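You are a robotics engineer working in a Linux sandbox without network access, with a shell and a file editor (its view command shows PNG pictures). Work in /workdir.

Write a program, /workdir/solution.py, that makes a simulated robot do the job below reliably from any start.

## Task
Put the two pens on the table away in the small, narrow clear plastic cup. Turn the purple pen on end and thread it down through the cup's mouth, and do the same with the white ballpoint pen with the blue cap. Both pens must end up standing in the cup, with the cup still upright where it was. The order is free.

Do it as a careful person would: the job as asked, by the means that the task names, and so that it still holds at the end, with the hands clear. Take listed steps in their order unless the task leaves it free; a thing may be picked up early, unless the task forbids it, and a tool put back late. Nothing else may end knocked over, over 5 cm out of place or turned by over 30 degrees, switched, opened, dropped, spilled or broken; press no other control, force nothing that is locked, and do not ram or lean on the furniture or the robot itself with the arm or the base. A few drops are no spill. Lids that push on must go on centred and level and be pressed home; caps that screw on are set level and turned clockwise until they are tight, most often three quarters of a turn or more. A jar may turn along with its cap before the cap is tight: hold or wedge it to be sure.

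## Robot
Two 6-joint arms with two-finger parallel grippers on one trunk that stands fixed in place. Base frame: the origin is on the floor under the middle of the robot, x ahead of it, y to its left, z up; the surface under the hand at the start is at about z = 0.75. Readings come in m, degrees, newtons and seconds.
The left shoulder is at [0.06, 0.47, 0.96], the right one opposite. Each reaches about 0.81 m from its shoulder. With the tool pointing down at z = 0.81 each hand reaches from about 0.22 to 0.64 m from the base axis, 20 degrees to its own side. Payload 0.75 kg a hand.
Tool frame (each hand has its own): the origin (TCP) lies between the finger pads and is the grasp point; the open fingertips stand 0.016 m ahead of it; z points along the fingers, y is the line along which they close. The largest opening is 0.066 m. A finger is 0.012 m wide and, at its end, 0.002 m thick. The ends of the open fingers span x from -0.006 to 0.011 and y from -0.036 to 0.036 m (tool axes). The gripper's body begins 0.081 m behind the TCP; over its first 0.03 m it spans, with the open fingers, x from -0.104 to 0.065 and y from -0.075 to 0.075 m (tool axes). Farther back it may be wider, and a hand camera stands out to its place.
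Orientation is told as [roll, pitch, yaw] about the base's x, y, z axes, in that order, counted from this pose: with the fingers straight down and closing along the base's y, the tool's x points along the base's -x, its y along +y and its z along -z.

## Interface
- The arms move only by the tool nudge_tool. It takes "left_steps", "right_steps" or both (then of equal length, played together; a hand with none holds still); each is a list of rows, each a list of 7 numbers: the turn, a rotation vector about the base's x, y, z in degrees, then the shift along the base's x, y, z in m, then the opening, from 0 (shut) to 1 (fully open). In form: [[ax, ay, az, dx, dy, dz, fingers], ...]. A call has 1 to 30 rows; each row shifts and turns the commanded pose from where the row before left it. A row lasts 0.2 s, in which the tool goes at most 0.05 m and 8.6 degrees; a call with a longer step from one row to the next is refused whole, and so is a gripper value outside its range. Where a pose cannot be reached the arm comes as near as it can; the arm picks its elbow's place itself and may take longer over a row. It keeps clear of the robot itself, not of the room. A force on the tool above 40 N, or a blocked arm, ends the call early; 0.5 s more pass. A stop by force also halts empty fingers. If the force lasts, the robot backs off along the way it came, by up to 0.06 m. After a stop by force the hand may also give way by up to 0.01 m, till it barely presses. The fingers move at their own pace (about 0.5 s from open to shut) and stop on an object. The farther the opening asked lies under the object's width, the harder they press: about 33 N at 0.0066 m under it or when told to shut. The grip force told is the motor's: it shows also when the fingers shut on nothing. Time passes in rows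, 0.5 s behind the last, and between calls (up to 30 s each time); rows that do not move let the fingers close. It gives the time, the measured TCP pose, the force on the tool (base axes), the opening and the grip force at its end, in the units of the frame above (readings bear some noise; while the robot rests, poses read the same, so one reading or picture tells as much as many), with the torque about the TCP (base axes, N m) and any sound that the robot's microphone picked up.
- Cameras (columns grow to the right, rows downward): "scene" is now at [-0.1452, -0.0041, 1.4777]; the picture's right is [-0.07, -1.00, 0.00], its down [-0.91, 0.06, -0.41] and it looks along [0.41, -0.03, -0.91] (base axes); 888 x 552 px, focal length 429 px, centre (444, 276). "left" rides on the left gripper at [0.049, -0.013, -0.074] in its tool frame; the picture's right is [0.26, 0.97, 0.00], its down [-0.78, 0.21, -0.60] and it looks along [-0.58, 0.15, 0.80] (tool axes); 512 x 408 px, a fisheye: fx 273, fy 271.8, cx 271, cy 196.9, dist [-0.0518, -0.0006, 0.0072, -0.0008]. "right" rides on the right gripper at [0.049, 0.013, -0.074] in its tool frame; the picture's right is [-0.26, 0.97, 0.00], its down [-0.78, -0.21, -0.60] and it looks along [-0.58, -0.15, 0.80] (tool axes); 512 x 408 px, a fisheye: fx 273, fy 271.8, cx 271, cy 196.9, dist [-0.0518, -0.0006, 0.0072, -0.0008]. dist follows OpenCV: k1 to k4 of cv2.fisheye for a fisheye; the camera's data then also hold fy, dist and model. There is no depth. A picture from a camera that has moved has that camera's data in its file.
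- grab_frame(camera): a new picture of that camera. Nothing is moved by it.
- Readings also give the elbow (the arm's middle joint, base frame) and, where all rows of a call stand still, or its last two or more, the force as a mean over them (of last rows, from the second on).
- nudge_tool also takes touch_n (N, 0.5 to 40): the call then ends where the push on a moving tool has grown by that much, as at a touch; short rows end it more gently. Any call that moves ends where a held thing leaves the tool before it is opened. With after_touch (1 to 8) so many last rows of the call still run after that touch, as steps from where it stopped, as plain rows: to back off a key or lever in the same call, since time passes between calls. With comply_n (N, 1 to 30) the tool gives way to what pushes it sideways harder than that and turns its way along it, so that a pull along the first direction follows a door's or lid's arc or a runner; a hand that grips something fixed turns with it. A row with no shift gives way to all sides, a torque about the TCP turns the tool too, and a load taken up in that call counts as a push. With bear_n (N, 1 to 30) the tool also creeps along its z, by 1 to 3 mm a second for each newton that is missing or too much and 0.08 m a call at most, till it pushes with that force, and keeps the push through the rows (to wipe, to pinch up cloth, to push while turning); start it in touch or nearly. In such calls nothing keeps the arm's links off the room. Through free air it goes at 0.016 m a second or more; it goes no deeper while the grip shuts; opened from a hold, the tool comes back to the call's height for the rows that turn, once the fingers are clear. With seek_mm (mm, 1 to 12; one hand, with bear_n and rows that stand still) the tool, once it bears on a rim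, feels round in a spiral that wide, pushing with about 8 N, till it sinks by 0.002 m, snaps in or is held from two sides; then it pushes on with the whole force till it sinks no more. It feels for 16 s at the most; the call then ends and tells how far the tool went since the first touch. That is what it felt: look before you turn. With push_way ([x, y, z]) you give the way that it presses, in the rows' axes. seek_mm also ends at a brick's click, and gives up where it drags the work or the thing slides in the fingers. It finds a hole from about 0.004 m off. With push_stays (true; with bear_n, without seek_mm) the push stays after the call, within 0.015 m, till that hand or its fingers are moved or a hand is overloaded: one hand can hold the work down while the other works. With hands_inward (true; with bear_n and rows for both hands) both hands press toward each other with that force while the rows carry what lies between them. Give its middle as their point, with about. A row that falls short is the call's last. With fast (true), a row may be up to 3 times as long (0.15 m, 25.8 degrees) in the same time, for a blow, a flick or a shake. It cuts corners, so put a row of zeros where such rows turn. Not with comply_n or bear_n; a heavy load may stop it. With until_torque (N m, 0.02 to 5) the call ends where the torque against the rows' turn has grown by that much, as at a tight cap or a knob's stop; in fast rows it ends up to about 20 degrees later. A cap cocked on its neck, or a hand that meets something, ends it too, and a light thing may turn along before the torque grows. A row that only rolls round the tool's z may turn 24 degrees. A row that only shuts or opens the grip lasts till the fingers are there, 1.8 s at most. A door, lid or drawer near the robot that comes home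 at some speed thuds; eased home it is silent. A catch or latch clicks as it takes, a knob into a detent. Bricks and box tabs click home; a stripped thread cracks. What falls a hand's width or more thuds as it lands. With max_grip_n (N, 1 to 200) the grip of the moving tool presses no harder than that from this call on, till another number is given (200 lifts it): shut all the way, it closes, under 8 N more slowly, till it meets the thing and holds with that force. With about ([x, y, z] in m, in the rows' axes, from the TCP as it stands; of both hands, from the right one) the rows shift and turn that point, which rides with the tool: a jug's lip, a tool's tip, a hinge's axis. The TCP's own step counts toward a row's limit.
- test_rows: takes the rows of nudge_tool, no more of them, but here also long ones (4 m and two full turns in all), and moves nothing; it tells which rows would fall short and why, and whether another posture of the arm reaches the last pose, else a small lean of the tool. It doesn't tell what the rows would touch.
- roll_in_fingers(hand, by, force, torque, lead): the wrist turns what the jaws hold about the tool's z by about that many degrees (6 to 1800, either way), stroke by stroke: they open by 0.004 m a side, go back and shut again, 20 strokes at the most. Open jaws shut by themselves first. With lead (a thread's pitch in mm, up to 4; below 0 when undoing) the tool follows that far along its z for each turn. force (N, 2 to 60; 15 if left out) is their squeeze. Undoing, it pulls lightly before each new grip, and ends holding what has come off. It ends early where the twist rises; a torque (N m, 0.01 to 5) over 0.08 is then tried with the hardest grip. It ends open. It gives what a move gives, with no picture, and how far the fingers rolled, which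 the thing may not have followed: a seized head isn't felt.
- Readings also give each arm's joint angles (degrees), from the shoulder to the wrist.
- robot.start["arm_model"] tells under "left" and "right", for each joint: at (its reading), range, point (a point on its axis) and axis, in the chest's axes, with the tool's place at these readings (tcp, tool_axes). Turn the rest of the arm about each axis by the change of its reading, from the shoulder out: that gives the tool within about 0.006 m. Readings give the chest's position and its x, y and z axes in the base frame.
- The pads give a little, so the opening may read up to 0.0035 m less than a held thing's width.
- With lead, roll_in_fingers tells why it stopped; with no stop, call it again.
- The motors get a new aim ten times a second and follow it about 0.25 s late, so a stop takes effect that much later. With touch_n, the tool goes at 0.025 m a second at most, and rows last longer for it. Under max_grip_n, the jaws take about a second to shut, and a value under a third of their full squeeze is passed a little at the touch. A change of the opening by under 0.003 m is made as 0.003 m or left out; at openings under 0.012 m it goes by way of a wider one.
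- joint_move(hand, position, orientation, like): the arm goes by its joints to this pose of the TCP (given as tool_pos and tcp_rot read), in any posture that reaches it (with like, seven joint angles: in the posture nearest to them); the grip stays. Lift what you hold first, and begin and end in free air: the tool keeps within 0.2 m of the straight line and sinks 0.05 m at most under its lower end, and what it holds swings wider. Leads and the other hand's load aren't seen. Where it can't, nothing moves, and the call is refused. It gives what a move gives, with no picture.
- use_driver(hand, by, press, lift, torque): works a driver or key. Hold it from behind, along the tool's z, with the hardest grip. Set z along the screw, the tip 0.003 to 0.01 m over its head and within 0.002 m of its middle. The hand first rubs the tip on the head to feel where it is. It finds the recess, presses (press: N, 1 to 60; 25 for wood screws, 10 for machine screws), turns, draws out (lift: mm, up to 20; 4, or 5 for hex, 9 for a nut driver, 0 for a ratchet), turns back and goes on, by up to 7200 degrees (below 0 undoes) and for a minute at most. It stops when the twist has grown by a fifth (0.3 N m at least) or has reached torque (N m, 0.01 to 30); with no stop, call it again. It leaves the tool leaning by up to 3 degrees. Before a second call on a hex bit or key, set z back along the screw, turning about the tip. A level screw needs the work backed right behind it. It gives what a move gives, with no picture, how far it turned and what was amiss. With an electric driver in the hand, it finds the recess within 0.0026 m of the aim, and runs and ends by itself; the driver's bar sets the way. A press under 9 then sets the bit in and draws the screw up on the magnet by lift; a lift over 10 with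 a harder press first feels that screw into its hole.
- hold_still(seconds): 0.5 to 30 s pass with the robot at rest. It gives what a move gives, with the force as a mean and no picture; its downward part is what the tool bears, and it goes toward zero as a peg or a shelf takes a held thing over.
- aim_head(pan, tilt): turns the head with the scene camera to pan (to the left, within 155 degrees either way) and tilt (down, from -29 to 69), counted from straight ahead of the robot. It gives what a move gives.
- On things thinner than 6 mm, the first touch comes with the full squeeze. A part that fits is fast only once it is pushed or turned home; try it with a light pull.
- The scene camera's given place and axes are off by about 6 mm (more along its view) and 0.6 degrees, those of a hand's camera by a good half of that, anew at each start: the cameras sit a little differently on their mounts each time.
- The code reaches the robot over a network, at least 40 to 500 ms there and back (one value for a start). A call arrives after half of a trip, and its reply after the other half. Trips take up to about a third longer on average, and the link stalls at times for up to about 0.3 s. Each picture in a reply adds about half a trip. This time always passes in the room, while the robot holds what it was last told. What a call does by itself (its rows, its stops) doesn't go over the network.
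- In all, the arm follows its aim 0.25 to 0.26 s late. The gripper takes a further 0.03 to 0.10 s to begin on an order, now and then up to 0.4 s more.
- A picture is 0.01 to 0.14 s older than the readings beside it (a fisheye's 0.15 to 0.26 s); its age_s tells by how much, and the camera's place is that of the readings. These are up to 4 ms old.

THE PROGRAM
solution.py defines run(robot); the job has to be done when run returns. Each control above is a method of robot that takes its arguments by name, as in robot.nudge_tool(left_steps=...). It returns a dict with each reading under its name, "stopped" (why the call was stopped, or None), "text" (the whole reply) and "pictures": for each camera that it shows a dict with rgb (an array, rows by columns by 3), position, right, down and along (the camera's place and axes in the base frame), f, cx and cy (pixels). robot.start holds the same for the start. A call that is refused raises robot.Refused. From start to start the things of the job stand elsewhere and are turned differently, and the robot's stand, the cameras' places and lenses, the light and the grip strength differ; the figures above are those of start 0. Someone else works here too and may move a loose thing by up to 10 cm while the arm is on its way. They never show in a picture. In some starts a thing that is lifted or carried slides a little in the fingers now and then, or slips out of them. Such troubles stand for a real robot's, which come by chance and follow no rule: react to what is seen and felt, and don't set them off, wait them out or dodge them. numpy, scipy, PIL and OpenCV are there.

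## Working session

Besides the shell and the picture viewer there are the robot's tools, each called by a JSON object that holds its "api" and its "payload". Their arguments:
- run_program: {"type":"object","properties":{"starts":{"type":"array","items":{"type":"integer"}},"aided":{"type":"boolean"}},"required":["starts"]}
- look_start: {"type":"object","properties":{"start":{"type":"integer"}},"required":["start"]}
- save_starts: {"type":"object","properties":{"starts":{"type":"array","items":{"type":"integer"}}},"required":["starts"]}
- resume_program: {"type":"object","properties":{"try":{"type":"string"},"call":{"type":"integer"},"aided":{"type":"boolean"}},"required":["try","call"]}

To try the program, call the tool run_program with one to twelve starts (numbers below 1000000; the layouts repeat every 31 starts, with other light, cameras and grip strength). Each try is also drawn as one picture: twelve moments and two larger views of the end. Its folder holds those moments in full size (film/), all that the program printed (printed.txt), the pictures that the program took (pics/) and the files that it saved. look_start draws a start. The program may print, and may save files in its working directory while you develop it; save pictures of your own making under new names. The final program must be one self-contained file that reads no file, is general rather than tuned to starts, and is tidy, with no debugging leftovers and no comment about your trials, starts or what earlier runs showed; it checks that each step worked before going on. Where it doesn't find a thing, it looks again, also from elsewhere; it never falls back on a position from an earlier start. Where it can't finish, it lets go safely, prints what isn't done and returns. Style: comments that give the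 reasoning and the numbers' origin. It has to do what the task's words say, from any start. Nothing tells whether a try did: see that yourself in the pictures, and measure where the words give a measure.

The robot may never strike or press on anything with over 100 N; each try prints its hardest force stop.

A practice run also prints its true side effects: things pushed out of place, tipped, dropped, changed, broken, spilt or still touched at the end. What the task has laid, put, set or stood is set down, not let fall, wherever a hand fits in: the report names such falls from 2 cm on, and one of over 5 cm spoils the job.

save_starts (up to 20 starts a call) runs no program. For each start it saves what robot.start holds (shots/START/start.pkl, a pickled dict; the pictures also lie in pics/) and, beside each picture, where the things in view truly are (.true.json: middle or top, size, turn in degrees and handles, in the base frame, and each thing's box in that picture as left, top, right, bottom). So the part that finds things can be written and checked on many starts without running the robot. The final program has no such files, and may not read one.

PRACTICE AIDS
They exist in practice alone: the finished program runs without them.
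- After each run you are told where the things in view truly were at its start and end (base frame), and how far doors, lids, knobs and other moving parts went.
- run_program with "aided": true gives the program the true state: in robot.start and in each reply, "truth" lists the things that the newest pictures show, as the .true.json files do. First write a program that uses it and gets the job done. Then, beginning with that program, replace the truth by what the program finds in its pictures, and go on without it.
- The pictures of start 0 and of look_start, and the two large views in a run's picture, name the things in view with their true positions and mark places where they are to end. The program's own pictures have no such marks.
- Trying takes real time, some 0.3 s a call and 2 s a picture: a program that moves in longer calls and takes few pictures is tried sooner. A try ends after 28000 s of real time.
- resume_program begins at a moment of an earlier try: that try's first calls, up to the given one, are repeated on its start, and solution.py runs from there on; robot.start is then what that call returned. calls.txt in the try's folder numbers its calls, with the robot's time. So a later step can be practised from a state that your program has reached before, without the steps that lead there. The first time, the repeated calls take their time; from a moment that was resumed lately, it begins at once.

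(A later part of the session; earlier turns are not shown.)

```bash
cd /workdir && wc -l src/*.py && cat src/a_base.py
```

```text
  267 src/a_base.py
  367 src/b_vision.py
  213 src/c_plan.py
  352 src/d_job.py
 1199 total
import collections
import copy
import functools
import itertools

import cv2
import numpy as np
from scipy import ndimage
from scipy.optimize import least_squares
from scipy.spatial.transform import Rotation

# ---------------------------------------------------------------- measures (m, degrees, N)
TABLE = 0.75
UP = np.array([0.0, 0.0, 1.0])
HANDS = ("left", "right")
FULL_GAP = 0.066          # the gripper's largest opening
FINGER_AHEAD = 0.016      # fingertips ahead of the TCP
PEN_LENGTH, CAP_LENGTH = 0.145, 0.052
PEN_RADIUS = {"purple": 0.0075, "white": 0.0045}
CUP_HEIGHT, CUP_RIM, CUP_FOOT = 0.075, 0.023, 0.0193   # height and outer radii
CUP_FLOOR, CUP_WALL = 0.0035, 0.002                    # thicknesses, the wall's rounded up
CLUTTER = TABLE + 0.09    # stamp, bowl and stapler all end below this height


class Trouble(Exception):
    """A step did not work; the job looks again and starts that pen anew."""


# ---------------------------------------------------------------- geometry
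def turn(vector):
    """Rotation matrix of a rotation vector in degrees."""
    return Rotation.from_rotvec(np.radians(vector)).as_matrix()


def rotvec(matrix):
    return np.degrees(Rotation.from_matrix(matrix).as_rotvec())


def rot_x(deg):
    c, s = np.cos(np.radians(deg)), np.sin(np.radians(deg))
    return np.array([[1, 0, 0], [0, c, -s], [0, s, c]])


def rot_y(deg):
    c, s = np.cos(np.radians(deg)), np.sin(np.radians(deg))
    return np.array([[c, 0, s], [0, 1, 0], [-s, 0, c]])


def rot_z(deg):
    c, s = np.cos(np.radians(deg)), np.sin(np.radians(deg))
    return np.array([[c, -s, 0], [s, c, 0], [0, 0, 1]])


def unit(v):
    return v / np.maximum(np.linalg.norm(v, axis=-1, keepdims=True), 1e-12)


def flat(v):
    return np.asarray(v) * [1, 1, 0]


def size(v):
    return float(np.linalg.norm(v))


def bearing(v):
    return float(np.degrees(np.arctan2(v[1], v[0])))


def heading(deg):
    return rot_z(deg)[:, 0]


def angle_between(a, b):
    return float(np.degrees(np.arccos(np.clip(unit(a) @ unit(b), -1, 1))))


def swing(a, b):
    """The shortest rotation that takes direction a to direction b."""
    return turn(unit(np.cross(a, b)) * angle_between(a, b))


def pointing(azimuth, down):
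    """Tool axes for fingers that point along azimuth, so far below level, and close level."""
    return rot_z(azimuth) @ rot_y(down + 90)


def segment_distance(points, a, b):
    t = np.clip((points - a) @ (b - a) / ((b - a) @ (b - a)), 0, 1)
    return np.linalg.norm(points - a - t[..., None] * (b - a), axis=-1)


# ---------------------------------------------------------------- arm kinematics
# Link lengths and joint ranges are those of robot.start["arm_model"]; its third joint is fixed
# and is left out. The left arm's waist and roll joints count the other way round.
SHOULDER = {"left": np.array([0.06, 0.47, 0.96]), "right": np.array([0.06, -0.47, 0.96])}
MIRROR = {"left": -1, "right": 1}
UPPER_ARM, FOREARM, WRIST_TO_TCP = np.array([0.06, 0.0, 0.3]), 0.3, 0.2
JOINT_LOW = np.array([-170, -104, 2, -170, -105, -170.0])
JOINT_HIGH = np.array([170, 70, 178, 170, 126, 170.0])
# Friction holds a joint that is to turn back till its command has gone this far, by commands against readings.
# It is rounded down, since too much would overshoot. The shoulder's play is 0.02 m at the fingers.
JOINT_PLAY = np.array([0.27, 1.85, 0.7, 0.2, 0.4, 0.3])


def forward(hand, q):
    """TCP place and tool axes at these joint angles."""
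    m = MIRROR[hand]
    axes = rot_z(m * q[0]) @ rot_y(q[1])
    elbow = SHOULDER[hand] + axes @ UPPER_ARM
    axes = axes @ rot_y(q[2] - 90)
    wrist = elbow + FOREARM * axes[:, 0]
    axes = axes @ rot_x(m * q[3]) @ rot_y(q[4]) @ rot_x(m * q[5]) @ rot_y(90)
    return wrist + WRIST_TO_TCP * axes[:, 2], axes


def inverse(hand, place, axes):
    """Joint angles with the elbow up and the wrist bent to its positive side, or None.

    Rows cannot take the wrist through its straight position, so all postures keep to that side."""
    m = MIRROR[hand]
    wrist = place - WRIST_TO_TCP * axes[:, 2] - SHOULDER[hand]
    upper = size(UPPER_ARM)
    cos_bend = (wrist @ wrist - upper ** 2 - FOREARM ** 2) / (2 * upper * FOREARM)
    if abs(cos_bend) > 1:
        return None
    bend, crank = np.arccos(cos_bend), np.arctan2(UPPER_ARM[0], UPPER_ARM[2])
    lean = np.arctan2(size(wrist[:2]), wrist[2]) - np.arctan2(FOREARM * np.sin(bend), upper + FOREARM * cos_bend)
    shoulder, elbow = np.degrees([lean - crank, bend + crank])
    rest = (rot_z(bearing(wrist)) @ rot_y(shoulder + elbow - 90)).T @ axes @ rot_y(-90)
    roll = np.degrees(np.arctan2(rest[1, 0], -rest[2, 0]))
    rest = rot_x(-roll) @ rest
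    pitch, spin = np.degrees([np.arctan2(-rest[2, 0], rest[0, 0]), np.arctan2(-rest[1, 2], rest[1, 1])])
    q = np.array([m * bearing(wrist), shoulder, elbow, m * roll, pitch, m * spin])
    return q if np.all(q >= JOINT_LOW) and np.all(q <= JOINT_HIGH) else None


def strain(hand, place, axes):
    """0 where the arm reaches this pose with room for corrections, 1 at the last that is allowed, else inf."""
    q = inverse(hand, place, axes)
    if q is None:
        return np.inf
    stretch = size(place - WRIST_TO_TCP * axes[:, 2] - SHOULDER[hand])  # the straight arm has 0.606
    worst = max(0, (stretch - 0.54) / 0.055, (25 - q[4]) / 13, 1 - (min(*(q - JOINT_LOW)[[1, 3, 5]], *(JOINT_HIGH - q)) - 4) / 14)
    return worst ** 2 if worst <= 1 else np.inf


# ---------------------------------------------------------------- one arm
class Arm:
    """Keeps book of the commanded pose (aim), which the rows of nudge_tool count from."""

    def __init__(self, robot, hand, readings):
        self.robot, self.hand, self.readings = robot, hand, readings
        self.aim, self.aim_axes = self.place, self.axes
        self.opening = min(1.0, self.gap / FULL_GAP)
        self.held = None          # the pen in the fingers, in tool axes
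        self.slack = np.zeros(6)  # where each joint's command stands in its play, from the middle

    @property
    def place(self):
        return np.array(self.readings[self.hand + "_tool_pos"])

    @property
    def axes(self):
        roll, pitch, yaw = self.readings[self.hand + "_tcp_rot"]
        return rot_z(yaw) @ rot_y(pitch) @ rot_x(roll) @ np.diag([-1.0, 1.0, -1.0])

    @property
    def joints(self):
        return np.delete(np.array(self.readings[self.hand + "_joint angles"], float), 2)

    @property
    def gap(self):
        return self.readings[self.hand + "_finger_gap"]

    @property
    def push(self):
        """The upward force on the tool."""
        return self.readings[self.hand + "_force"][2]

    def play(self, poses, step=0.04, rest=0, **options):
        """Command these (place, axes) poses one after the other, at most step and 8 degrees a row."""
        rows = []
        for place, axes in poses:
            twist, shift = rotvec(axes @ self.aim_axes.T), place - self.aim
            n = int(max(size(shift) / step, size(twist) / 8)) + 1
            rows += [[*map(float, twist / n), *map(float, shift / n), self.opening]] * n
            start, end = inverse(self.hand, self.aim, self.aim_axes), inverse(self.hand, place, axes)
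            if start is not None and end is not None:
                self.slack = np.clip(self.slack + end - start, -JOINT_PLAY / 2, JOINT_PLAY / 2)
            self.aim, self.aim_axes = place, axes
        rows += [[0.0] * 6 + [self.opening]] * rest
        for first in range(0, len(rows), 30):
            try:
                reply = self.robot.nudge_tool(**{self.hand + "_steps": rows[first:first + 30]}, **options)
                self.readings.update(reply)
                fault = reply["stopped"] or ("out of reach" if "out of reach" in reply["text"] else None)
            except self.robot.Refused as refusal:
                fault = str(refusal)
            if self.held is not None and self.gap < self.held.radius:
                self.held, fault = None, "the pen has slipped out"
            if fault:
                # After a stop the robot commands about the pose that it has got to.
                self.aim, self.aim_axes = self.place, self.axes
                raise Trouble(f"{self.hand} arm: {fault}")

    def shift(self, by, step=0.03):
        self.play([(self.aim + by, self.aim_axes)], step)

    def glide(self, by, step, twist=np.zeros(3)):
        """Shift and turn with the joints' play taken up first, so that all of them start together."""
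        poses = []
        place, axes = self.aim, self.aim_axes
        start, end = inverse(self.hand, place, axes), inverse(self.hand, place + by, turn(twist) @ axes)
        if start is not None and end is not None:
            taut = np.where(np.abs(end - start) > 0.07, np.sign(end - start) * JOINT_PLAY / 2, self.slack)
            place, axes = forward(self.hand, start + taut - self.slack)
            poses = [(place, axes)]
        self.play(poses + [(place + by, turn(twist) @ axes)], step, rest=1)

    def sweep(self, postures):
        """Move evenly in the joints through these postures: no joint runs into its end that way."""
        poses = []
        for start, end in zip(postures, postures[1:]):
            fine = [forward(self.hand, q) for q in np.linspace(start, end, 21)]
            # The fastest twentieth sets the pace: 0.035 m or 7.5 degrees a row, and 9 degrees in a joint.
            pace = max(max(size(b[0] - a[0]) / 0.035, size(rotvec(b[1] @ a[1].T)) / 7.5) for a, b in zip(fine, fine[1:]))
            n = int(max(20 * pace, np.abs(end - start).max() / 9)) + 1
            poses += [forward(self.hand, q) for q in np.linspace(start, end, n + 1)[1:]]
        self.play(poses, rest=1)

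    def joint_move(self, place, axes):
        roll_pitch_yaw = Rotation.from_matrix(axes @ np.diag([-1.0, 1.0, -1.0])).as_euler("xyz", degrees=True)
        q = inverse(self.hand, place, axes)
        like = {} if q is None else {"like": np.insert(q, 2, 0).tolist()}
        try:
            self.readings.update(self.robot.joint_move(
                hand=self.hand, position=place.tolist(), orientation=roll_pitch_yaw.tolist(), **like))
        except self.robot.Refused as refusal:
            raise Trouble(f"{self.hand} arm: {refusal}")
        self.aim, self.aim_axes = self.place, self.axes

    def go(self, place, axes, point=np.zeros(3), step=0.015, rounds=2):
        """Bring the readings to this pose; what counts is point (tool axes).

        The tool rests some millimetres off its command, so what is missing is added to that."""
        for _ in range(rounds):
            miss = place + axes @ point - self.place - self.axes @ point
            twist = rotvec(axes @ self.axes.T)
            if size(miss) < 0.0015 and size(twist) < 1.2:
                break
            if size(self.aim - self.place) > 0.05:
                raise Trouble(f"{self.hand} arm: it does not follow")
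            self.glide(place - self.place, step, twist)

    def fingers(self, gap, rest=3, **options):
        self.opening = float(min(1.0, gap / FULL_GAP))
        self.play([], rest=rest, **options)

    def touch_down(self):
        """Sink in small steps till the table pushes back, then ease off. The arm gives 2.5 N a millimetre."""
        free = self.push
        for _ in range(16):
            self.shift(-0.0025 * UP)
            if self.push > free + 7:
                return self.shift(0.002 * UP)
        raise Trouble(f"{self.hand} arm: no table felt")
```

```bash
cd /workdir && cat src/c_plan.py
```

```text
# ---------------------------------------------------------------- plans
GRIP_FROM_MIDDLE = 0.054  # 0.018 m under the upper end: the fingers stay 0.05 m over the rim
PEN_AHEAD = 0.011         # a pen picked off the table lies so far ahead of the TCP
OPEN_GAP = 0.036          # 0.01 m of play on each side of the thicker pen
HOVER = 0.11              # the fingertips clear the clutter from here
OVER_PENS = 0.18          # over the table: 0.03 m above a pen that stands in the cup
LET_GO = 0.006            # over the cup's floor; the cameras tell heights to about 0.004 m

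# Balls (x, y, z, radius; tool axes) round the fingers, the rail, both cameras and the wrist.
HAND_BALLS = np.array([(0, side * y, z, r) for side in (-1, 1) for y, z, r in
                       [(0.019, 0.008, 0.008), (0.025, -0.02, 0.015), (0.033, -0.055, 0.022), (0.052, -0.1, 0.03)]]
                      + [(0, 0, -0.1, 0.035), (0.045, 0, -0.088, 0.026), (-0.08, 0, -0.11, 0.03),
                         (0, 0, -0.15, 0.04), (0, 0, -0.2, 0.04)])

Grasp = collections.namedtuple("Grasp", "cost hand end slant")


def balls(place, axes, held=None):
    """Middles and radii of the balls round a hand and its pen."""
    local = HAND_BALLS
    if held is not None:
        local = np.vstack([local, np.column_stack([np.linspace(*held.ends(), 7), np.full(7, 0.01)])])
    return place + local[:, :3] @ axes.T, local[:, 3]


def cup_room(points, radii, cup, filled):
    """Least distance of these balls from the cup and from where a pen in it may lean."""
    room = segment_distance(points, cup, cup + (CUP_HEIGHT - 0.01) * UP) - CUP_RIM
    if filled:
        room = np.minimum(room, segment_distance(points, cup, cup + (PEN_LENGTH - 0.02) * UP) - 0.035)
    return float(np.min(room - radii))


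def route(hand, start, goal, held, cup):
    """Postures from start to goal, with the shoulder raised on the way as far as clutter and cup ask."""
    def room(q):
        points, radii = balls(*forward(hand, q), held)
        over_clutter = np.min(points[:, 2] - radii) - CLUTTER
        return over_clutter if cup is None else min(over_clutter, cup_room(points, radii, cup, True) - 0.015)

    def shortfall(postures):
        # The ends themselves may be tighter than the 0.025 m that the way in between is to keep.
        legs = [min(room(q) for q in np.linspace(a, b, 25)) for a, b in zip(postures, postures[1:])]
        return max(0.0, 0.025 - legs[1], min(room(start), 0.025) - 0.005 - legs[0], min(room(goal), 0.025) - 0.005 - legs[2])

    shoulder = np.eye(6)[1]
    lifts = sorted(itertools.product((0, 8, 16, 26, 38), repeat=2), key=sum)
    return min(([start, start - a * shoulder, goal - b * shoulder, goal] for a, b in lifts), key=shortfall)


def grasp_pose(pen, end, slant):
    """Tool pose on a lying pen; end * axis is to point down later.

    The fingers slant toward that end, so that the wrist is higher than the TCP once the pen is upright.
    That end lies on the side of the small camera, which then hangs less deep than the large one would."""
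    down = end * pen.axis
    axes = pointing(bearing(-down), 90 + slant)
    return flat(pen.middle - GRIP_FROM_MIDDLE * down - PEN_AHEAD * axes[:, 2]) + (TABLE + FINGER_AHEAD) * UP, axes


def held_pen(kind, end, slant):
    """The pen in tool axes after such a grasp."""
    down = rot_y(-slant)[:, 0]
    return Pen(kind, PEN_AHEAD * UP + GRIP_FROM_MIDDLE * down, end * down)


def lower_end(held):
    """In tool axes; it is the end on the tool's +x side."""
    return held.middle + PEN_LENGTH / 2 * np.sign(held.axis[0]) * held.axis


def carrying(held, tip, up, axes):
    """The tool pose nearest to these axes with the held pen's lower end at tip and the pen along up."""
    axes = swing(axes @ (held.middle - lower_end(held)), up) @ axes
    return tip - axes @ lower_end(held), axes


def waiting_tip(cup, azimuth):
    """Where the pen waits, upright, while the cup is looked at."""
    return cup + OVER_PENS * UP - 0.11 * heading(azimuth)


def tight(room):
    """The cost of a gap: 1 at a touch, and falling off over the 0.003 m that a pen's place is uncertain by."""
    return np.exp(-room / 0.003)


def over_first(floors, ups, radius, other, azimuth, slant):
    """Cost of holding the second pen on these lines, and how far over the floor it is let go.

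    A finger that bears on the first pen's top levers the cup over, so it has to pass beside it or stop above it."""
    grip, top = PEN_LENGTH / 2 + GRIP_FROM_MIDDLE, other.ends()[1]
    to_top = top - floors - grip * ups
    behind = FINGER_AHEAD - PEN_AHEAD - to_top @ heading(azimuth)
    # A finger is a wedge: for each metre behind its tip it is 0.27 m thicker and reaches 0.17 m deeper.
    beside = np.abs(to_top @ heading(azimuth + 90)) - radius - 0.005 - 0.27 * behind.clip(0)
    room = np.maximum(-behind, beside) - other.radius
    underside = -0.007 + behind.clip(0) * (np.tan(np.radians(slant)) + ups @ heading(azimuth) - 0.17)
    needed = np.maximum(to_top[..., 2] - underside + 0.003, LET_GO)
    cost = np.minimum(tight(room), ((needed - LET_GO) / 0.015) ** 2)
    return cost, np.where(room < 0.003, needed, LET_GO)


def approaches(hand, kind, end, slant, cup, standing, eye):
    """(cost, azimuth) of the ways for this hand to hold its pen in the cup, the best first.

    Coming straight from the shoulder the wrist would be straight, and the rail would hide the pen from eye."""
    held, ways = held_pen(kind, end, slant), []
    for aside in (12, 18, 24, 32, 42, -18, -28):
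        azimuth = bearing(cup - SHOULDER[hand]) + MIRROR[hand] * aside
        level = pointing(azimuth, 0)
        # The loaded wrist sags, so the tool may have to be tipped up by 12 degrees to stand the pen upright.
        tipped = unit(UP - 0.2 * heading(azimuth))
        poses = [carrying(held, tip, up, level) for up in (UP, tipped)
                 for tip in (cup + 0.005 * heading(azimuth), cup + OVER_PENS * UP, waiting_tip(cup, azimuth))]
        points, radii = balls(*poses[1])
        in_sight = np.min(segment_distance(points, eye, cup + (OVER_PENS + 0.03) * UP) - radii)
        cost = max(strain(hand, *pose) for pose in poses) + abs(aside - 22) / 60 + max(0, 1 - in_sight / 0.02)
        for other in standing:
            floor = CUP_FLOOR * UP - 0.008 * unit(flat(other.middle))
            cost += 0.6 * over_first(floor, UP, held.radius, other, azimuth, slant)[0]
        ways.append((cost, azimuth))
    return sorted(way for way in ways if np.isfinite(way[0]))


def grasp_cost(hand, pen, end, slant, cup, standing, others):
    """What speaks against this grasp: the arm's reach, and the cup or another pen near the hand."""
    place, axes = grasp_pose(pen, end, slant)
    cost = max(strain(hand, place, axes), strain(hand, place + HOVER * UP, axes)) + abs(slant - 10) / 30
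    points, radii = balls(place, axes)
    rooms = [cup_room(*balls(place + h * UP, axes), cup, bool(standing)) for h in (0, 0.035, 0.07, HOVER)]
    rooms += [np.min(segment_distance(points, *other.ends()) - radii) - other.radius + 0.012 for other in others]
    return cost + 2 * max(0, 1 - min(rooms) / 0.045) ** 2 if min(rooms) > 0.004 else np.inf


def grasps(pen, cup, standing, others, view):
    """The ways to pick this pen up, the best first. One after which that hand cannot reach the cup costs 10 more."""
    found = []
    for hand, end, slant in itertools.product(HANDS, (1, -1), (5, 10, 18, 28)):
        cost = grasp_cost(hand, pen, end, slant, cup, standing, others)
        if np.isfinite(cost):
            ways = approaches(hand, pen.kind, end, slant, cup, standing, view.position)
            # What is not bare wood under the low parts of the hand may be in its way.
            points, radii = balls(*grasp_pose(pen, end, slant))
            under = flat(points[points[:, 2] - radii < CLUTTER]) + TABLE * UP
            under = under[segment_distance(under, *pen.ends()) > 0.016]
            cost += 0.25 * np.sum(1 - sample(view.bare, view.project(under)))
            # With the blue cap down, the end that has to find the mouth is plain to see.
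            cost += 0.5 * (pen.kind == "white" and end < 0)
            found.append(Grasp(cost + (ways[0][0] if ways else 10), hand, end, slant))
    return sorted(found)


def free_place(hand, kind, end, slant, cup, standing, others, view):
    """A bare place where this hand can lay its pen, and from where it is best taken to the cup."""
    places = []
    for x, y, azimuth in itertools.product(np.arange(0.3, 0.56, 0.04), np.arange(-0.28, 0.29, 0.04), range(0, 360, 45)):
        pen = Pen(kind, np.array([x, y, TABLE + PEN_RADIUS[kind]]), heading(azimuth))
        patch = np.linspace(-0.11, 0.11, 30)[:, None, None] * pen.axis + np.linspace(-0.05, 0.05, 15)[:, None] * heading(azimuth + 90)
        covered = 1 - sample(view.bare, view.project(pen.middle + patch)).mean()
        if covered < 0.1 and segment_distance(cup, *pen.ends()) > 0.08:
            cost = 30 * covered + grasp_cost(hand, pen, end, slant, cup, standing, others)
            places += [(cost + 3 * abs(y), pen)] if np.isfinite(cost) else []
    places = [(cost + min([g.cost for g in grasps(pen, cup, standing, others, view)] + [20]), pen)
              for cost, pen in sorted(places, key=lambda place: place[0])[:30]]
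    return min(places, key=lambda place: place[0])[1] if places else None


def lookouts(hand, cup):
    """Poses from which this hand's camera sees the cup and a pen above it between the open fingers."""
    poses = []
    for aside, height in ((10, 0.19), (28, 0.2), (-8, 0.22), (0, 0.17)):
        axes = pointing(bearing(cup - SHOULDER[hand]) + MIRROR[hand] * aside, 64)
        # The camera sits 0.013 m off the middle, so the gap between the fingers shows what lies a bit aside.
        place = cup + height * UP - 0.155 * unit(flat(axes[:, 2])) + MIRROR[hand] * 0.012 * axes[:, 1]
        for back in (0, 0.04, 0.08, 0.12):
            if strain(hand, place - back * unit(flat(axes[:, 2])), axes) < np.inf:
                poses.append((place - back * unit(flat(axes[:, 2])), axes))
                break
    return poses


def inner_radius(height):
    return CUP_FOOT - CUP_WALL + (CUP_RIM - CUP_FOOT) * height / CUP_HEIGHT


def first_stand(radius, azimuth):
    """(entry in the mouth, place on the floor, direction) for the first pen, counted from the cup's foot.

    It goes through the middle of the mouth toward the wall at azimuth, which leaves room for the second pen.
    It keeps the cameras' error, 0.0045 m, from the wall: a cup that is pushed over springs back and flings it.
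    A pen stands on its flat end; should it fall, its slight lean takes it to that wall."""
    out = heading(azimuth)
    return CUP_HEIGHT * UP, (CUP_FLOOR + LET_GO) * UP + (inner_radius(0) - radius - 0.0045) * out, unit(UP + 0.03 * out)


def second_stand(radius, other, azimuth, slant):
    """The same for the second pen: the line that keeps best clear of the wall and the first pen, fingers included."""
    ticks, leans = np.arange(-0.012, 0.0121, 0.0015), np.arange(-0.16, 0.161, 0.04)
    x, y, a, b = (g.ravel() for g in np.meshgrid(ticks, ticks, leans, leans))
    floors, ups = np.column_stack([x, y, np.full(len(x), CUP_FLOOR)]), np.column_stack([a, b, np.ones(len(x))])
    cost, heights = over_first(floors, ups, radius, other, azimuth, slant)
    cost += 12 * (a ** 2 + b ** 2)
    # Brushing the wall or the other pen does no harm, but a pen that lands on the rim tips the cup.
    for height, weight in ((CUP_FLOOR, 1), (CUP_HEIGHT, 10)):
        off = np.linalg.norm(flat(floors + (height - CUP_FLOOR) * ups), axis=1)
        cost += weight * tight(inner_radius(height) - radius - off)
    for height in np.linspace(0.01, PEN_LENGTH, 8):
        cost += 0.25 * tight(segment_distance(floors + height * ups, *other.ends()) - other.radius - radius)
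    best = cost.argmin()
    return floors[best] + (CUP_HEIGHT - CUP_FLOOR) * ups[best], floors[best] + heights[best] * ups[best], unit(ups[best])
```

```bash
cd /workdir && cat src/d_job.py
```

```text
# ---------------------------------------------------------------- the job
class Job:
    """One hand carries a pen; the other hand's camera and the scene camera guide it into the cup."""

    def __init__(self, robot):
        self.robot, self.readings = robot, dict(robot.start)
        self.arms = {hand: Arm(robot, hand, self.readings) for hand in HANDS}
        self.cup = None           # the middle of the cup's foot
        self.scene = None         # the last scene picture with both arms parked
        self.standing = []        # the pens last seen in the cup, counted from self.cup
        self.gone = []            # the kinds of pen that were not on the table at the last look
        self.grasp = None         # how the pen in hand was picked up
        self.next_azimuth = None  # from where the second pen is going to come
        self.watcher = None       # (hand, shift, twist, cup's score) of the camera that is anchored on the cup
        self.failures = collections.Counter()

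    # ------------------------------------------------------------ moving
    def travel(self, arm, place, axes):
        goal = inverse(arm.hand, place, axes)
        if goal is None:
            raise Trouble(f"{arm.hand} arm: no posture for the next pose")
        if arm.joints[4] < 0:  # the wrist has flipped over; only joint_move brings it back
            above = arm.place + 0.05 * UP
            arm.joint_move(above, pointing(bearing(above - SHOULDER[arm.hand]), 70))
        start = inverse(arm.hand, arm.aim, arm.aim_axes)
        arm.sweep(route(arm.hand, arm.joints if start is None else start, goal, arm.held, self.cup))

    def park(self, *arms):
        """Straight ahead of its shoulder an arm hides nothing of the middle of the table."""
        for arm in arms or self.arms.values():
            place = SHOULDER[arm.hand] + [0.27, 0, 0.05]
            if size(arm.aim - place) > 0.005:
                self.travel(arm, place, pointing(0, 90))

    def back_off(self, arm):
        """Leave table and cup from wherever the hand is: a held pen straight up, empty fingers up and backward."""
        if arm.held is None:
            arm.fingers(max(arm.gap, 0.027))
            arm.glide(0.035 * UP - 0.03 * arm.axes[:, 2], 0.01)
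        points, radii = balls(arm.place, arm.axes, arm.held)
        rise = TABLE + (OVER_PENS if arm.held else HOVER) - np.min(points[:, 2] - radii)
        while rise > 0.005 and inverse(arm.hand, arm.aim + rise * UP, arm.aim_axes) is None:
            rise -= 0.01
        if rise > 0.005:
            arm.glide(rise * UP, 0.02)

    # ------------------------------------------------------------ looking
    def look(self, camera):
        return View(self.robot.grab_frame(camera=camera)["pictures"][camera])

    def table_views(self):
        """The scene picture; if that does not do, pictures from each hand over the table."""
        yield self.scene
        for arm, x in itertools.product(self.arms.values(), (0.28, 0.45)):
            if arm.held is None:
                arm.opening = 1.0
                self.travel(arm, np.array([x, -0.15 * MIRROR[arm.hand], 1.02]), pointing(0, 90))
                view = self.look(arm.hand)
                self.park(arm)
                yield view

    def survey(self):
        """Park the arms, take the scene picture and find the cup."""
        self.park()
        self.scene = self.look("scene")
        for view in self.table_views():
            # The cup scores 0.55 to 0.85, other things and bare wood up to 0.45.
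            cup, score = find_cup(view, np.array([0.48, 0, TABLE]), 0.32)
            if view is not self.scene and score > 0.5:
                cup = find_cup(self.scene, cup, 0.04)[0]
            elif self.cup is not None and score < 0.6:  # pens in the cup lower its score
                near, near_score = find_cup(view, self.cup, 0.015)
                cup, score = (near, near_score + 0.15) if near_score + 0.15 > score else (cup, score)
            if score > 0.47:
                self.cup = cup
                return
        self.failures["search"] += 1
        raise Trouble("no upright cup is to be seen")

    def cup_has_moved(self):
        """Someone may have moved the cup: follows it, unless an arm hides it."""
        cup, score = find_cup(self.look("scene"), self.cup, 0.14)
        if score < 0.5:
            return False
        moved, self.cup = size(cup - self.cup) > 0.015, cup
        return moved

    def lying_pen(self, kind):
        for view in self.table_views():
            pen = find_lying(view, kind, self.cup)
            if pen is not None:
                return pen
        return None

    def watch(self, hand, skip=0):
        """Set this hand's camera on the cup. Glare beside the cup spoils the fit, so it tries several places."""
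        arm, poses = self.arms[hand], lookouts(hand, self.cup)
        arm.opening = 1.0

        def anchored(pose):
            self.travel(arm, *pose)
            view = self.look(hand)
            mended, score = anchor(view, self.cup)
            self.watcher = hand, mended.position - view.position, rotvec(mended.axes @ view.axes.T), score
            return score

        scores = []
        for k in range(len(poses)):
            scores.append(anchored(poses[(k + skip) % len(poses)]))
            if scores[-1] > 0.45:
                return
        if max(scores, default=0) < 0.25 or anchored(poses[(np.argmax(scores) + skip) % len(poses)]) < 0.22:
            raise Trouble(f"the {hand} camera does not find the cup")

    def cup_views(self):
        """New pictures from the watching hand and the head. They follow the cup if it was nudged."""
        hand, shift, twist, score = self.watcher
        views = [self.look(hand).moved(shift, twist), self.look("scene")]
        cup = fit_cup(views, self.cup)
        if cup_score(views[0], cup, 2.5) < 0.5 * score:
            raise Trouble("the cup is no longer as it stood")
        self.cup = cup
        return views

    def inspect(self):
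        """Find out which of the pens that have left the table stand in the cup, and how."""
        self.standing = []
        views = self.cup_views()
        self.standing = [pen for pen in (find_standing(views, kind, self.cup) for kind in self.gone) if pen]

    def see_held(self, arm, reach, lean):
        """Measure the held pen against the cup. Its place in the tool then takes in sag and slip alike."""
        views = self.cup_views()
        pen, seen = measure(views, arm.held.out_of(arm.place, arm.axes), reach, lean)
        if well_seen(seen):
            arm.held = pen.into(arm.place, arm.axes)
        return well_seen(seen)

    # ------------------------------------------------------------ picking up
    def choose(self, pens):
        """The next pen and its grasp. The pen that a filled cup would hinder more goes first."""
        choices = []
        for pen in pens:
            others = [other for other in pens if other is not pen]
            now = grasps(pen, self.cup, self.standing, others, self.scene)
            later = [grasps(other, self.cup, [upright(pen.kind)], [], self.scene)[:1] for other in others]
            if now:
                grasp = min(now, key=lambda g: g.cost + 0.7 * self.failures[pen.kind, g.hand, g.end])
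                choices.append((grasp.cost + sum(g[0].cost if g else 20 for g in later), pen, grasp, later))
        if not choices:
            self.failures["search"] += 1
            raise Trouble("no pen is seen where a hand can take it")
        _, pen, grasp, later = min(choices, key=lambda choice: choice[0])
        hand = later[0][0].hand if later and later[0] else grasp.hand
        self.next_azimuth = bearing(self.cup - SHOULDER[hand]) + MIRROR[hand] * 22
        return pen, grasp

    def pick(self, pen, grasp):
        arm, planned = self.arms[grasp.hand], pen
        place, axes = grasp_pose(pen, grasp.end, grasp.slant)
        arm.opening = OPEN_GAP / FULL_GAP
        self.travel(arm, place + HOVER * UP, axes)
        if self.cup_has_moved():
            raise Trouble("the cup has been moved")
        # The hand's own camera sees the pen as it lies to the fingers, whatever the readings are off by.
        for height, reach in ((0.04, 0.04), (0.035, 0.025), (0.035, 0.025), (0.035, 0.025)):
            last, (pen, (seen,)) = pen, measure([self.look(arm.hand)], pen, reach, 16, resting=True)
            if sum(seen.values()) < 0.035:
                raise Trouble(f"the {pen.kind} pen no longer lies where it was")
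            if size(pen.middle - planned.middle) > 0.035 and not np.isfinite(
                    grasp_cost(arm.hand, pen, grasp.end, grasp.slant, self.cup, self.standing, [])):
                raise Trouble(f"the {pen.kind} pen has been moved")
            place, axes = grasp_pose(pen, grasp.end, grasp.slant)
            if height < 0.04 and size(pen.middle - last.middle) < 0.01:
                break
            arm.go(place + height * UP, axes, step=0.02)
        arm.go(place + 0.009 * UP, axes, step=0.01, rounds=3)
        arm.touch_down()
        arm.fingers(0, rest=6, max_grip_n=22)
        if abs(arm.gap - 2 * pen.radius) > 0.0045:
            self.failures[pen.kind, grasp.hand, grasp.end] += 1
            raise Trouble(f"the fingers have missed the {pen.kind} pen")
        arm.held, self.grasp = held_pen(pen.kind, grasp.end, grasp.slant), grasp
        arm.glide(HOVER * UP, 0.02)

    def lay_down(self, arm):
        """Put the held pen on a bare part of the table, from where it can be taken better."""
        self.survey()
        kind, end, slant = arm.held.kind, self.grasp.end, self.grasp.slant
        others = [find_lying(self.scene, other, self.cup) for other in PEN_RADIUS if other != kind]
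        pen = free_place(arm.hand, kind, end, slant, self.cup, self.standing, [p for p in others if p], self.scene)
        if pen is None:
            raise Trouble("there is no free place on the table")
        place, axes = grasp_pose(pen, end, slant)
        self.travel(arm, place + HOVER * UP, axes)
        arm.go(place + 0.012 * UP, axes)
        arm.touch_down()
        arm.held = None
        self.back_off(arm)

    # ------------------------------------------------------------ putting in
    def bring(self, arm, tries):
        """Turn the pen on end beside the cup. Returns the hand's azimuth, or None if it cannot reach the cup."""
        for _ in range(3):
            ways = approaches(arm.hand, arm.held.kind, self.grasp.end, self.grasp.slant,
                              self.cup, self.standing, self.scene.position)
            if not ways:
                return None
            azimuth = ways[tries % min(len(ways), 3)][1]
            self.travel(arm, *carrying(arm.held, waiting_tip(self.cup, azimuth), UP, pointing(azimuth, 0)))
            if not self.cup_has_moved():
                return azimuth
        raise Trouble("the cup does not stay in one place")

    def steer(self, arm, tip, up, azimuth, **options):
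        """Hold the pen along up with its lower end at tip, which counts from the cup's foot."""
        arm.go(*carrying(arm.held, self.cup + tip, up, pointing(azimuth, 0)), lower_end(arm.held), **options)

    def held_ends(self, arm):
        return arm.held.out_of(arm.place - self.cup, arm.axes).ends()

    def line_up(self, arm, entry, up, inward, azimuth):
        """Bring the pen to rest over its entry in the mouth, coming in along inward, clear of a first pen's top."""
        def see(reach, lean):
            if not self.see_held(arm, reach, lean):
                raise Trouble(f"the {arm.held.kind} pen is not to be seen in the hand")

        # Sag can put the lower end 0.035 m and the pen 15 degrees off the readings, so the first look
        # is taken above all that could be hit.
        high, over = flat(entry) - 0.03 * inward + OVER_PENS * UP, entry + 0.018 * up
        self.steer(arm, high, up, azimuth, step=0.025, rounds=1)
        see(0.04, 24)
        self.steer(arm, high, up, azimuth, rounds=1)
        self.steer(arm, over + 0.4 * (high - over), up, azimuth)
        see(0.025, 14)
        for allowed in (0.002, 0.0025, 0.003, 0.0035, 0.004):  # the entry is 0.006 m or more clear of the rim
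            self.steer(arm, over, up, azimuth, step=0.008)
            see(0.025, 14)
            low, top = self.held_ends(arm)
            if size(flat(low - over)) < allowed and abs(low[2] - over[2]) < 0.008 and angle_between(top - low, up) < 3:
                return
        raise Trouble(f"the {arm.held.kind} pen does not come to rest over the mouth")

    def thread(self, arm, entry, floor, up, azimuth):
        """Lower the pen through the mouth in steps of 0.01 m at most, till it is down or the hand is held up."""
        inside = entry - 0.015 * up
        tips = [*np.linspace(entry + 0.018 * up, inside, 5)[1:], *np.linspace(inside, floor, 7)[1:]]
        for k, tip in enumerate(tips):
            self.steer(arm, tip, up, azimuth, step=0.005, rounds=1)
            lag = self.held_ends(arm)[0][2] - tip[2]
            if lag > 0.007:  # in free air a step ends within 0.004 m of its aim
                arm.shift(lag * UP)
                arm.glide(0.004 * UP, 0.01)
                if tip[2] + lag > CUP_FLOOR + 0.035:
                    raise Trouble(f"the {arm.held.kind} pen is held up on its way down")
                return
            if k in (3, 7):
                # In the cup the pen is dimmed and may be hidden by the other one; then the last measure holds.
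                self.see_held(arm, 0.016, 10)
                if size(flat(self.held_ends(arm)[0])) > CUP_RIM:
                    raise Trouble(f"the {arm.held.kind} pen has missed the mouth")

    def insert(self, arm, azimuth, tries):
        self.watch(next(hand for hand in HANDS if hand != arm.hand), tries)
        if self.gone:
            self.inspect()
        if self.standing:
            entry, floor, up = second_stand(arm.held.radius, self.standing[0], azimuth, self.grasp.slant)
            low, top = self.standing[0].ends()
            inward = unit(flat(0.25 * low + 0.75 * top - entry))
        else:
            entry, floor, up = first_stand(arm.held.radius, self.next_azimuth)
            inward = heading(azimuth)
        self.line_up(arm, entry, up, inward, azimuth)
        self.thread(arm, entry, floor, up, azimuth)
        self.gone.append(arm.held.kind)
        arm.held = None
        arm.fingers(arm.gap + 0.012, rest=4)  # no wider: the other pen may be near
        arm.glide(0.035 * UP - 0.035 * heading(azimuth), 0.008)
        arm.shift(0.06 * UP - 0.04 * heading(azimuth))
        self.park(arm)
        self.inspect()

    # ------------------------------------------------------------ the whole
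    def fetch(self):
        """Find the pens and pick one up. One that is not on the table may well have slipped into the cup."""
        self.survey()
        in_cup = [pen.kind for pen in self.standing]
        lying = {kind: None if kind in in_cup else self.lying_pen(kind) for kind in PEN_RADIUS}
        self.gone = [kind for kind in lying if lying[kind] is None]
        if len(self.gone) > len(in_cup):
            tries = self.failures["search"]
            self.watch(sorted(HANDS, key=lambda hand: size(self.cup - SHOULDER[hand]))[tries % 2], tries // 2)
            self.inspect()
            self.park()
        if len(self.standing) < 2:
            self.failures["insert"] = 0
            self.pick(*self.choose([pen for pen in lying.values() if pen]))

    def deliver(self, arm):
        """Take the held pen to the cup. After three tries, or if this hand cannot get there, it is grasped anew."""
        tries = self.failures["insert"]
        self.failures["insert"] += 1
        if tries:
            self.survey()
        azimuth = self.bring(arm, tries) if tries < 3 else None
        if azimuth is None:
            self.failures[arm.held.kind, arm.hand, self.grasp.end] += 1
            self.lay_down(arm)
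        else:
            self.insert(arm, azimuth, tries)

    def holder(self):
        return next((arm for arm in self.arms.values() if arm.held), None)

    def clear_away(self):
        for arm in self.arms.values():
            try:
                if arm.place[2] < 1.0 or arm.held:
                    self.back_off(arm)
                self.park(arm)
            except Trouble as trouble:
                print(trouble)

    def do(self):
        self.robot.aim_head(pan=0, tilt=50)  # the whole table, with the cup near the picture's middle
        for _ in range(18):  # four steps if nothing goes wrong
            try:
                if self.holder():
                    self.deliver(self.holder())
                else:
                    self.fetch()
            except Trouble as trouble:
                print("Starting this step anew:", trouble)
                self.clear_away()
            if len(self.standing) == 2 or self.failures["search"] == 3:
                break
        try:
            if self.holder():
                self.lay_down(self.holder())
        except Trouble as trouble:
            print(trouble)
        self.clear_away()
        for kind in PEN_RADIUS:
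            done = any(pen.kind == kind for pen in self.standing)
            print(f"The {kind} pen stands in the cup." if done else f"Not done: the {kind} pen is not seen in the cup.")


def run(robot):
    Job(robot).do()
```

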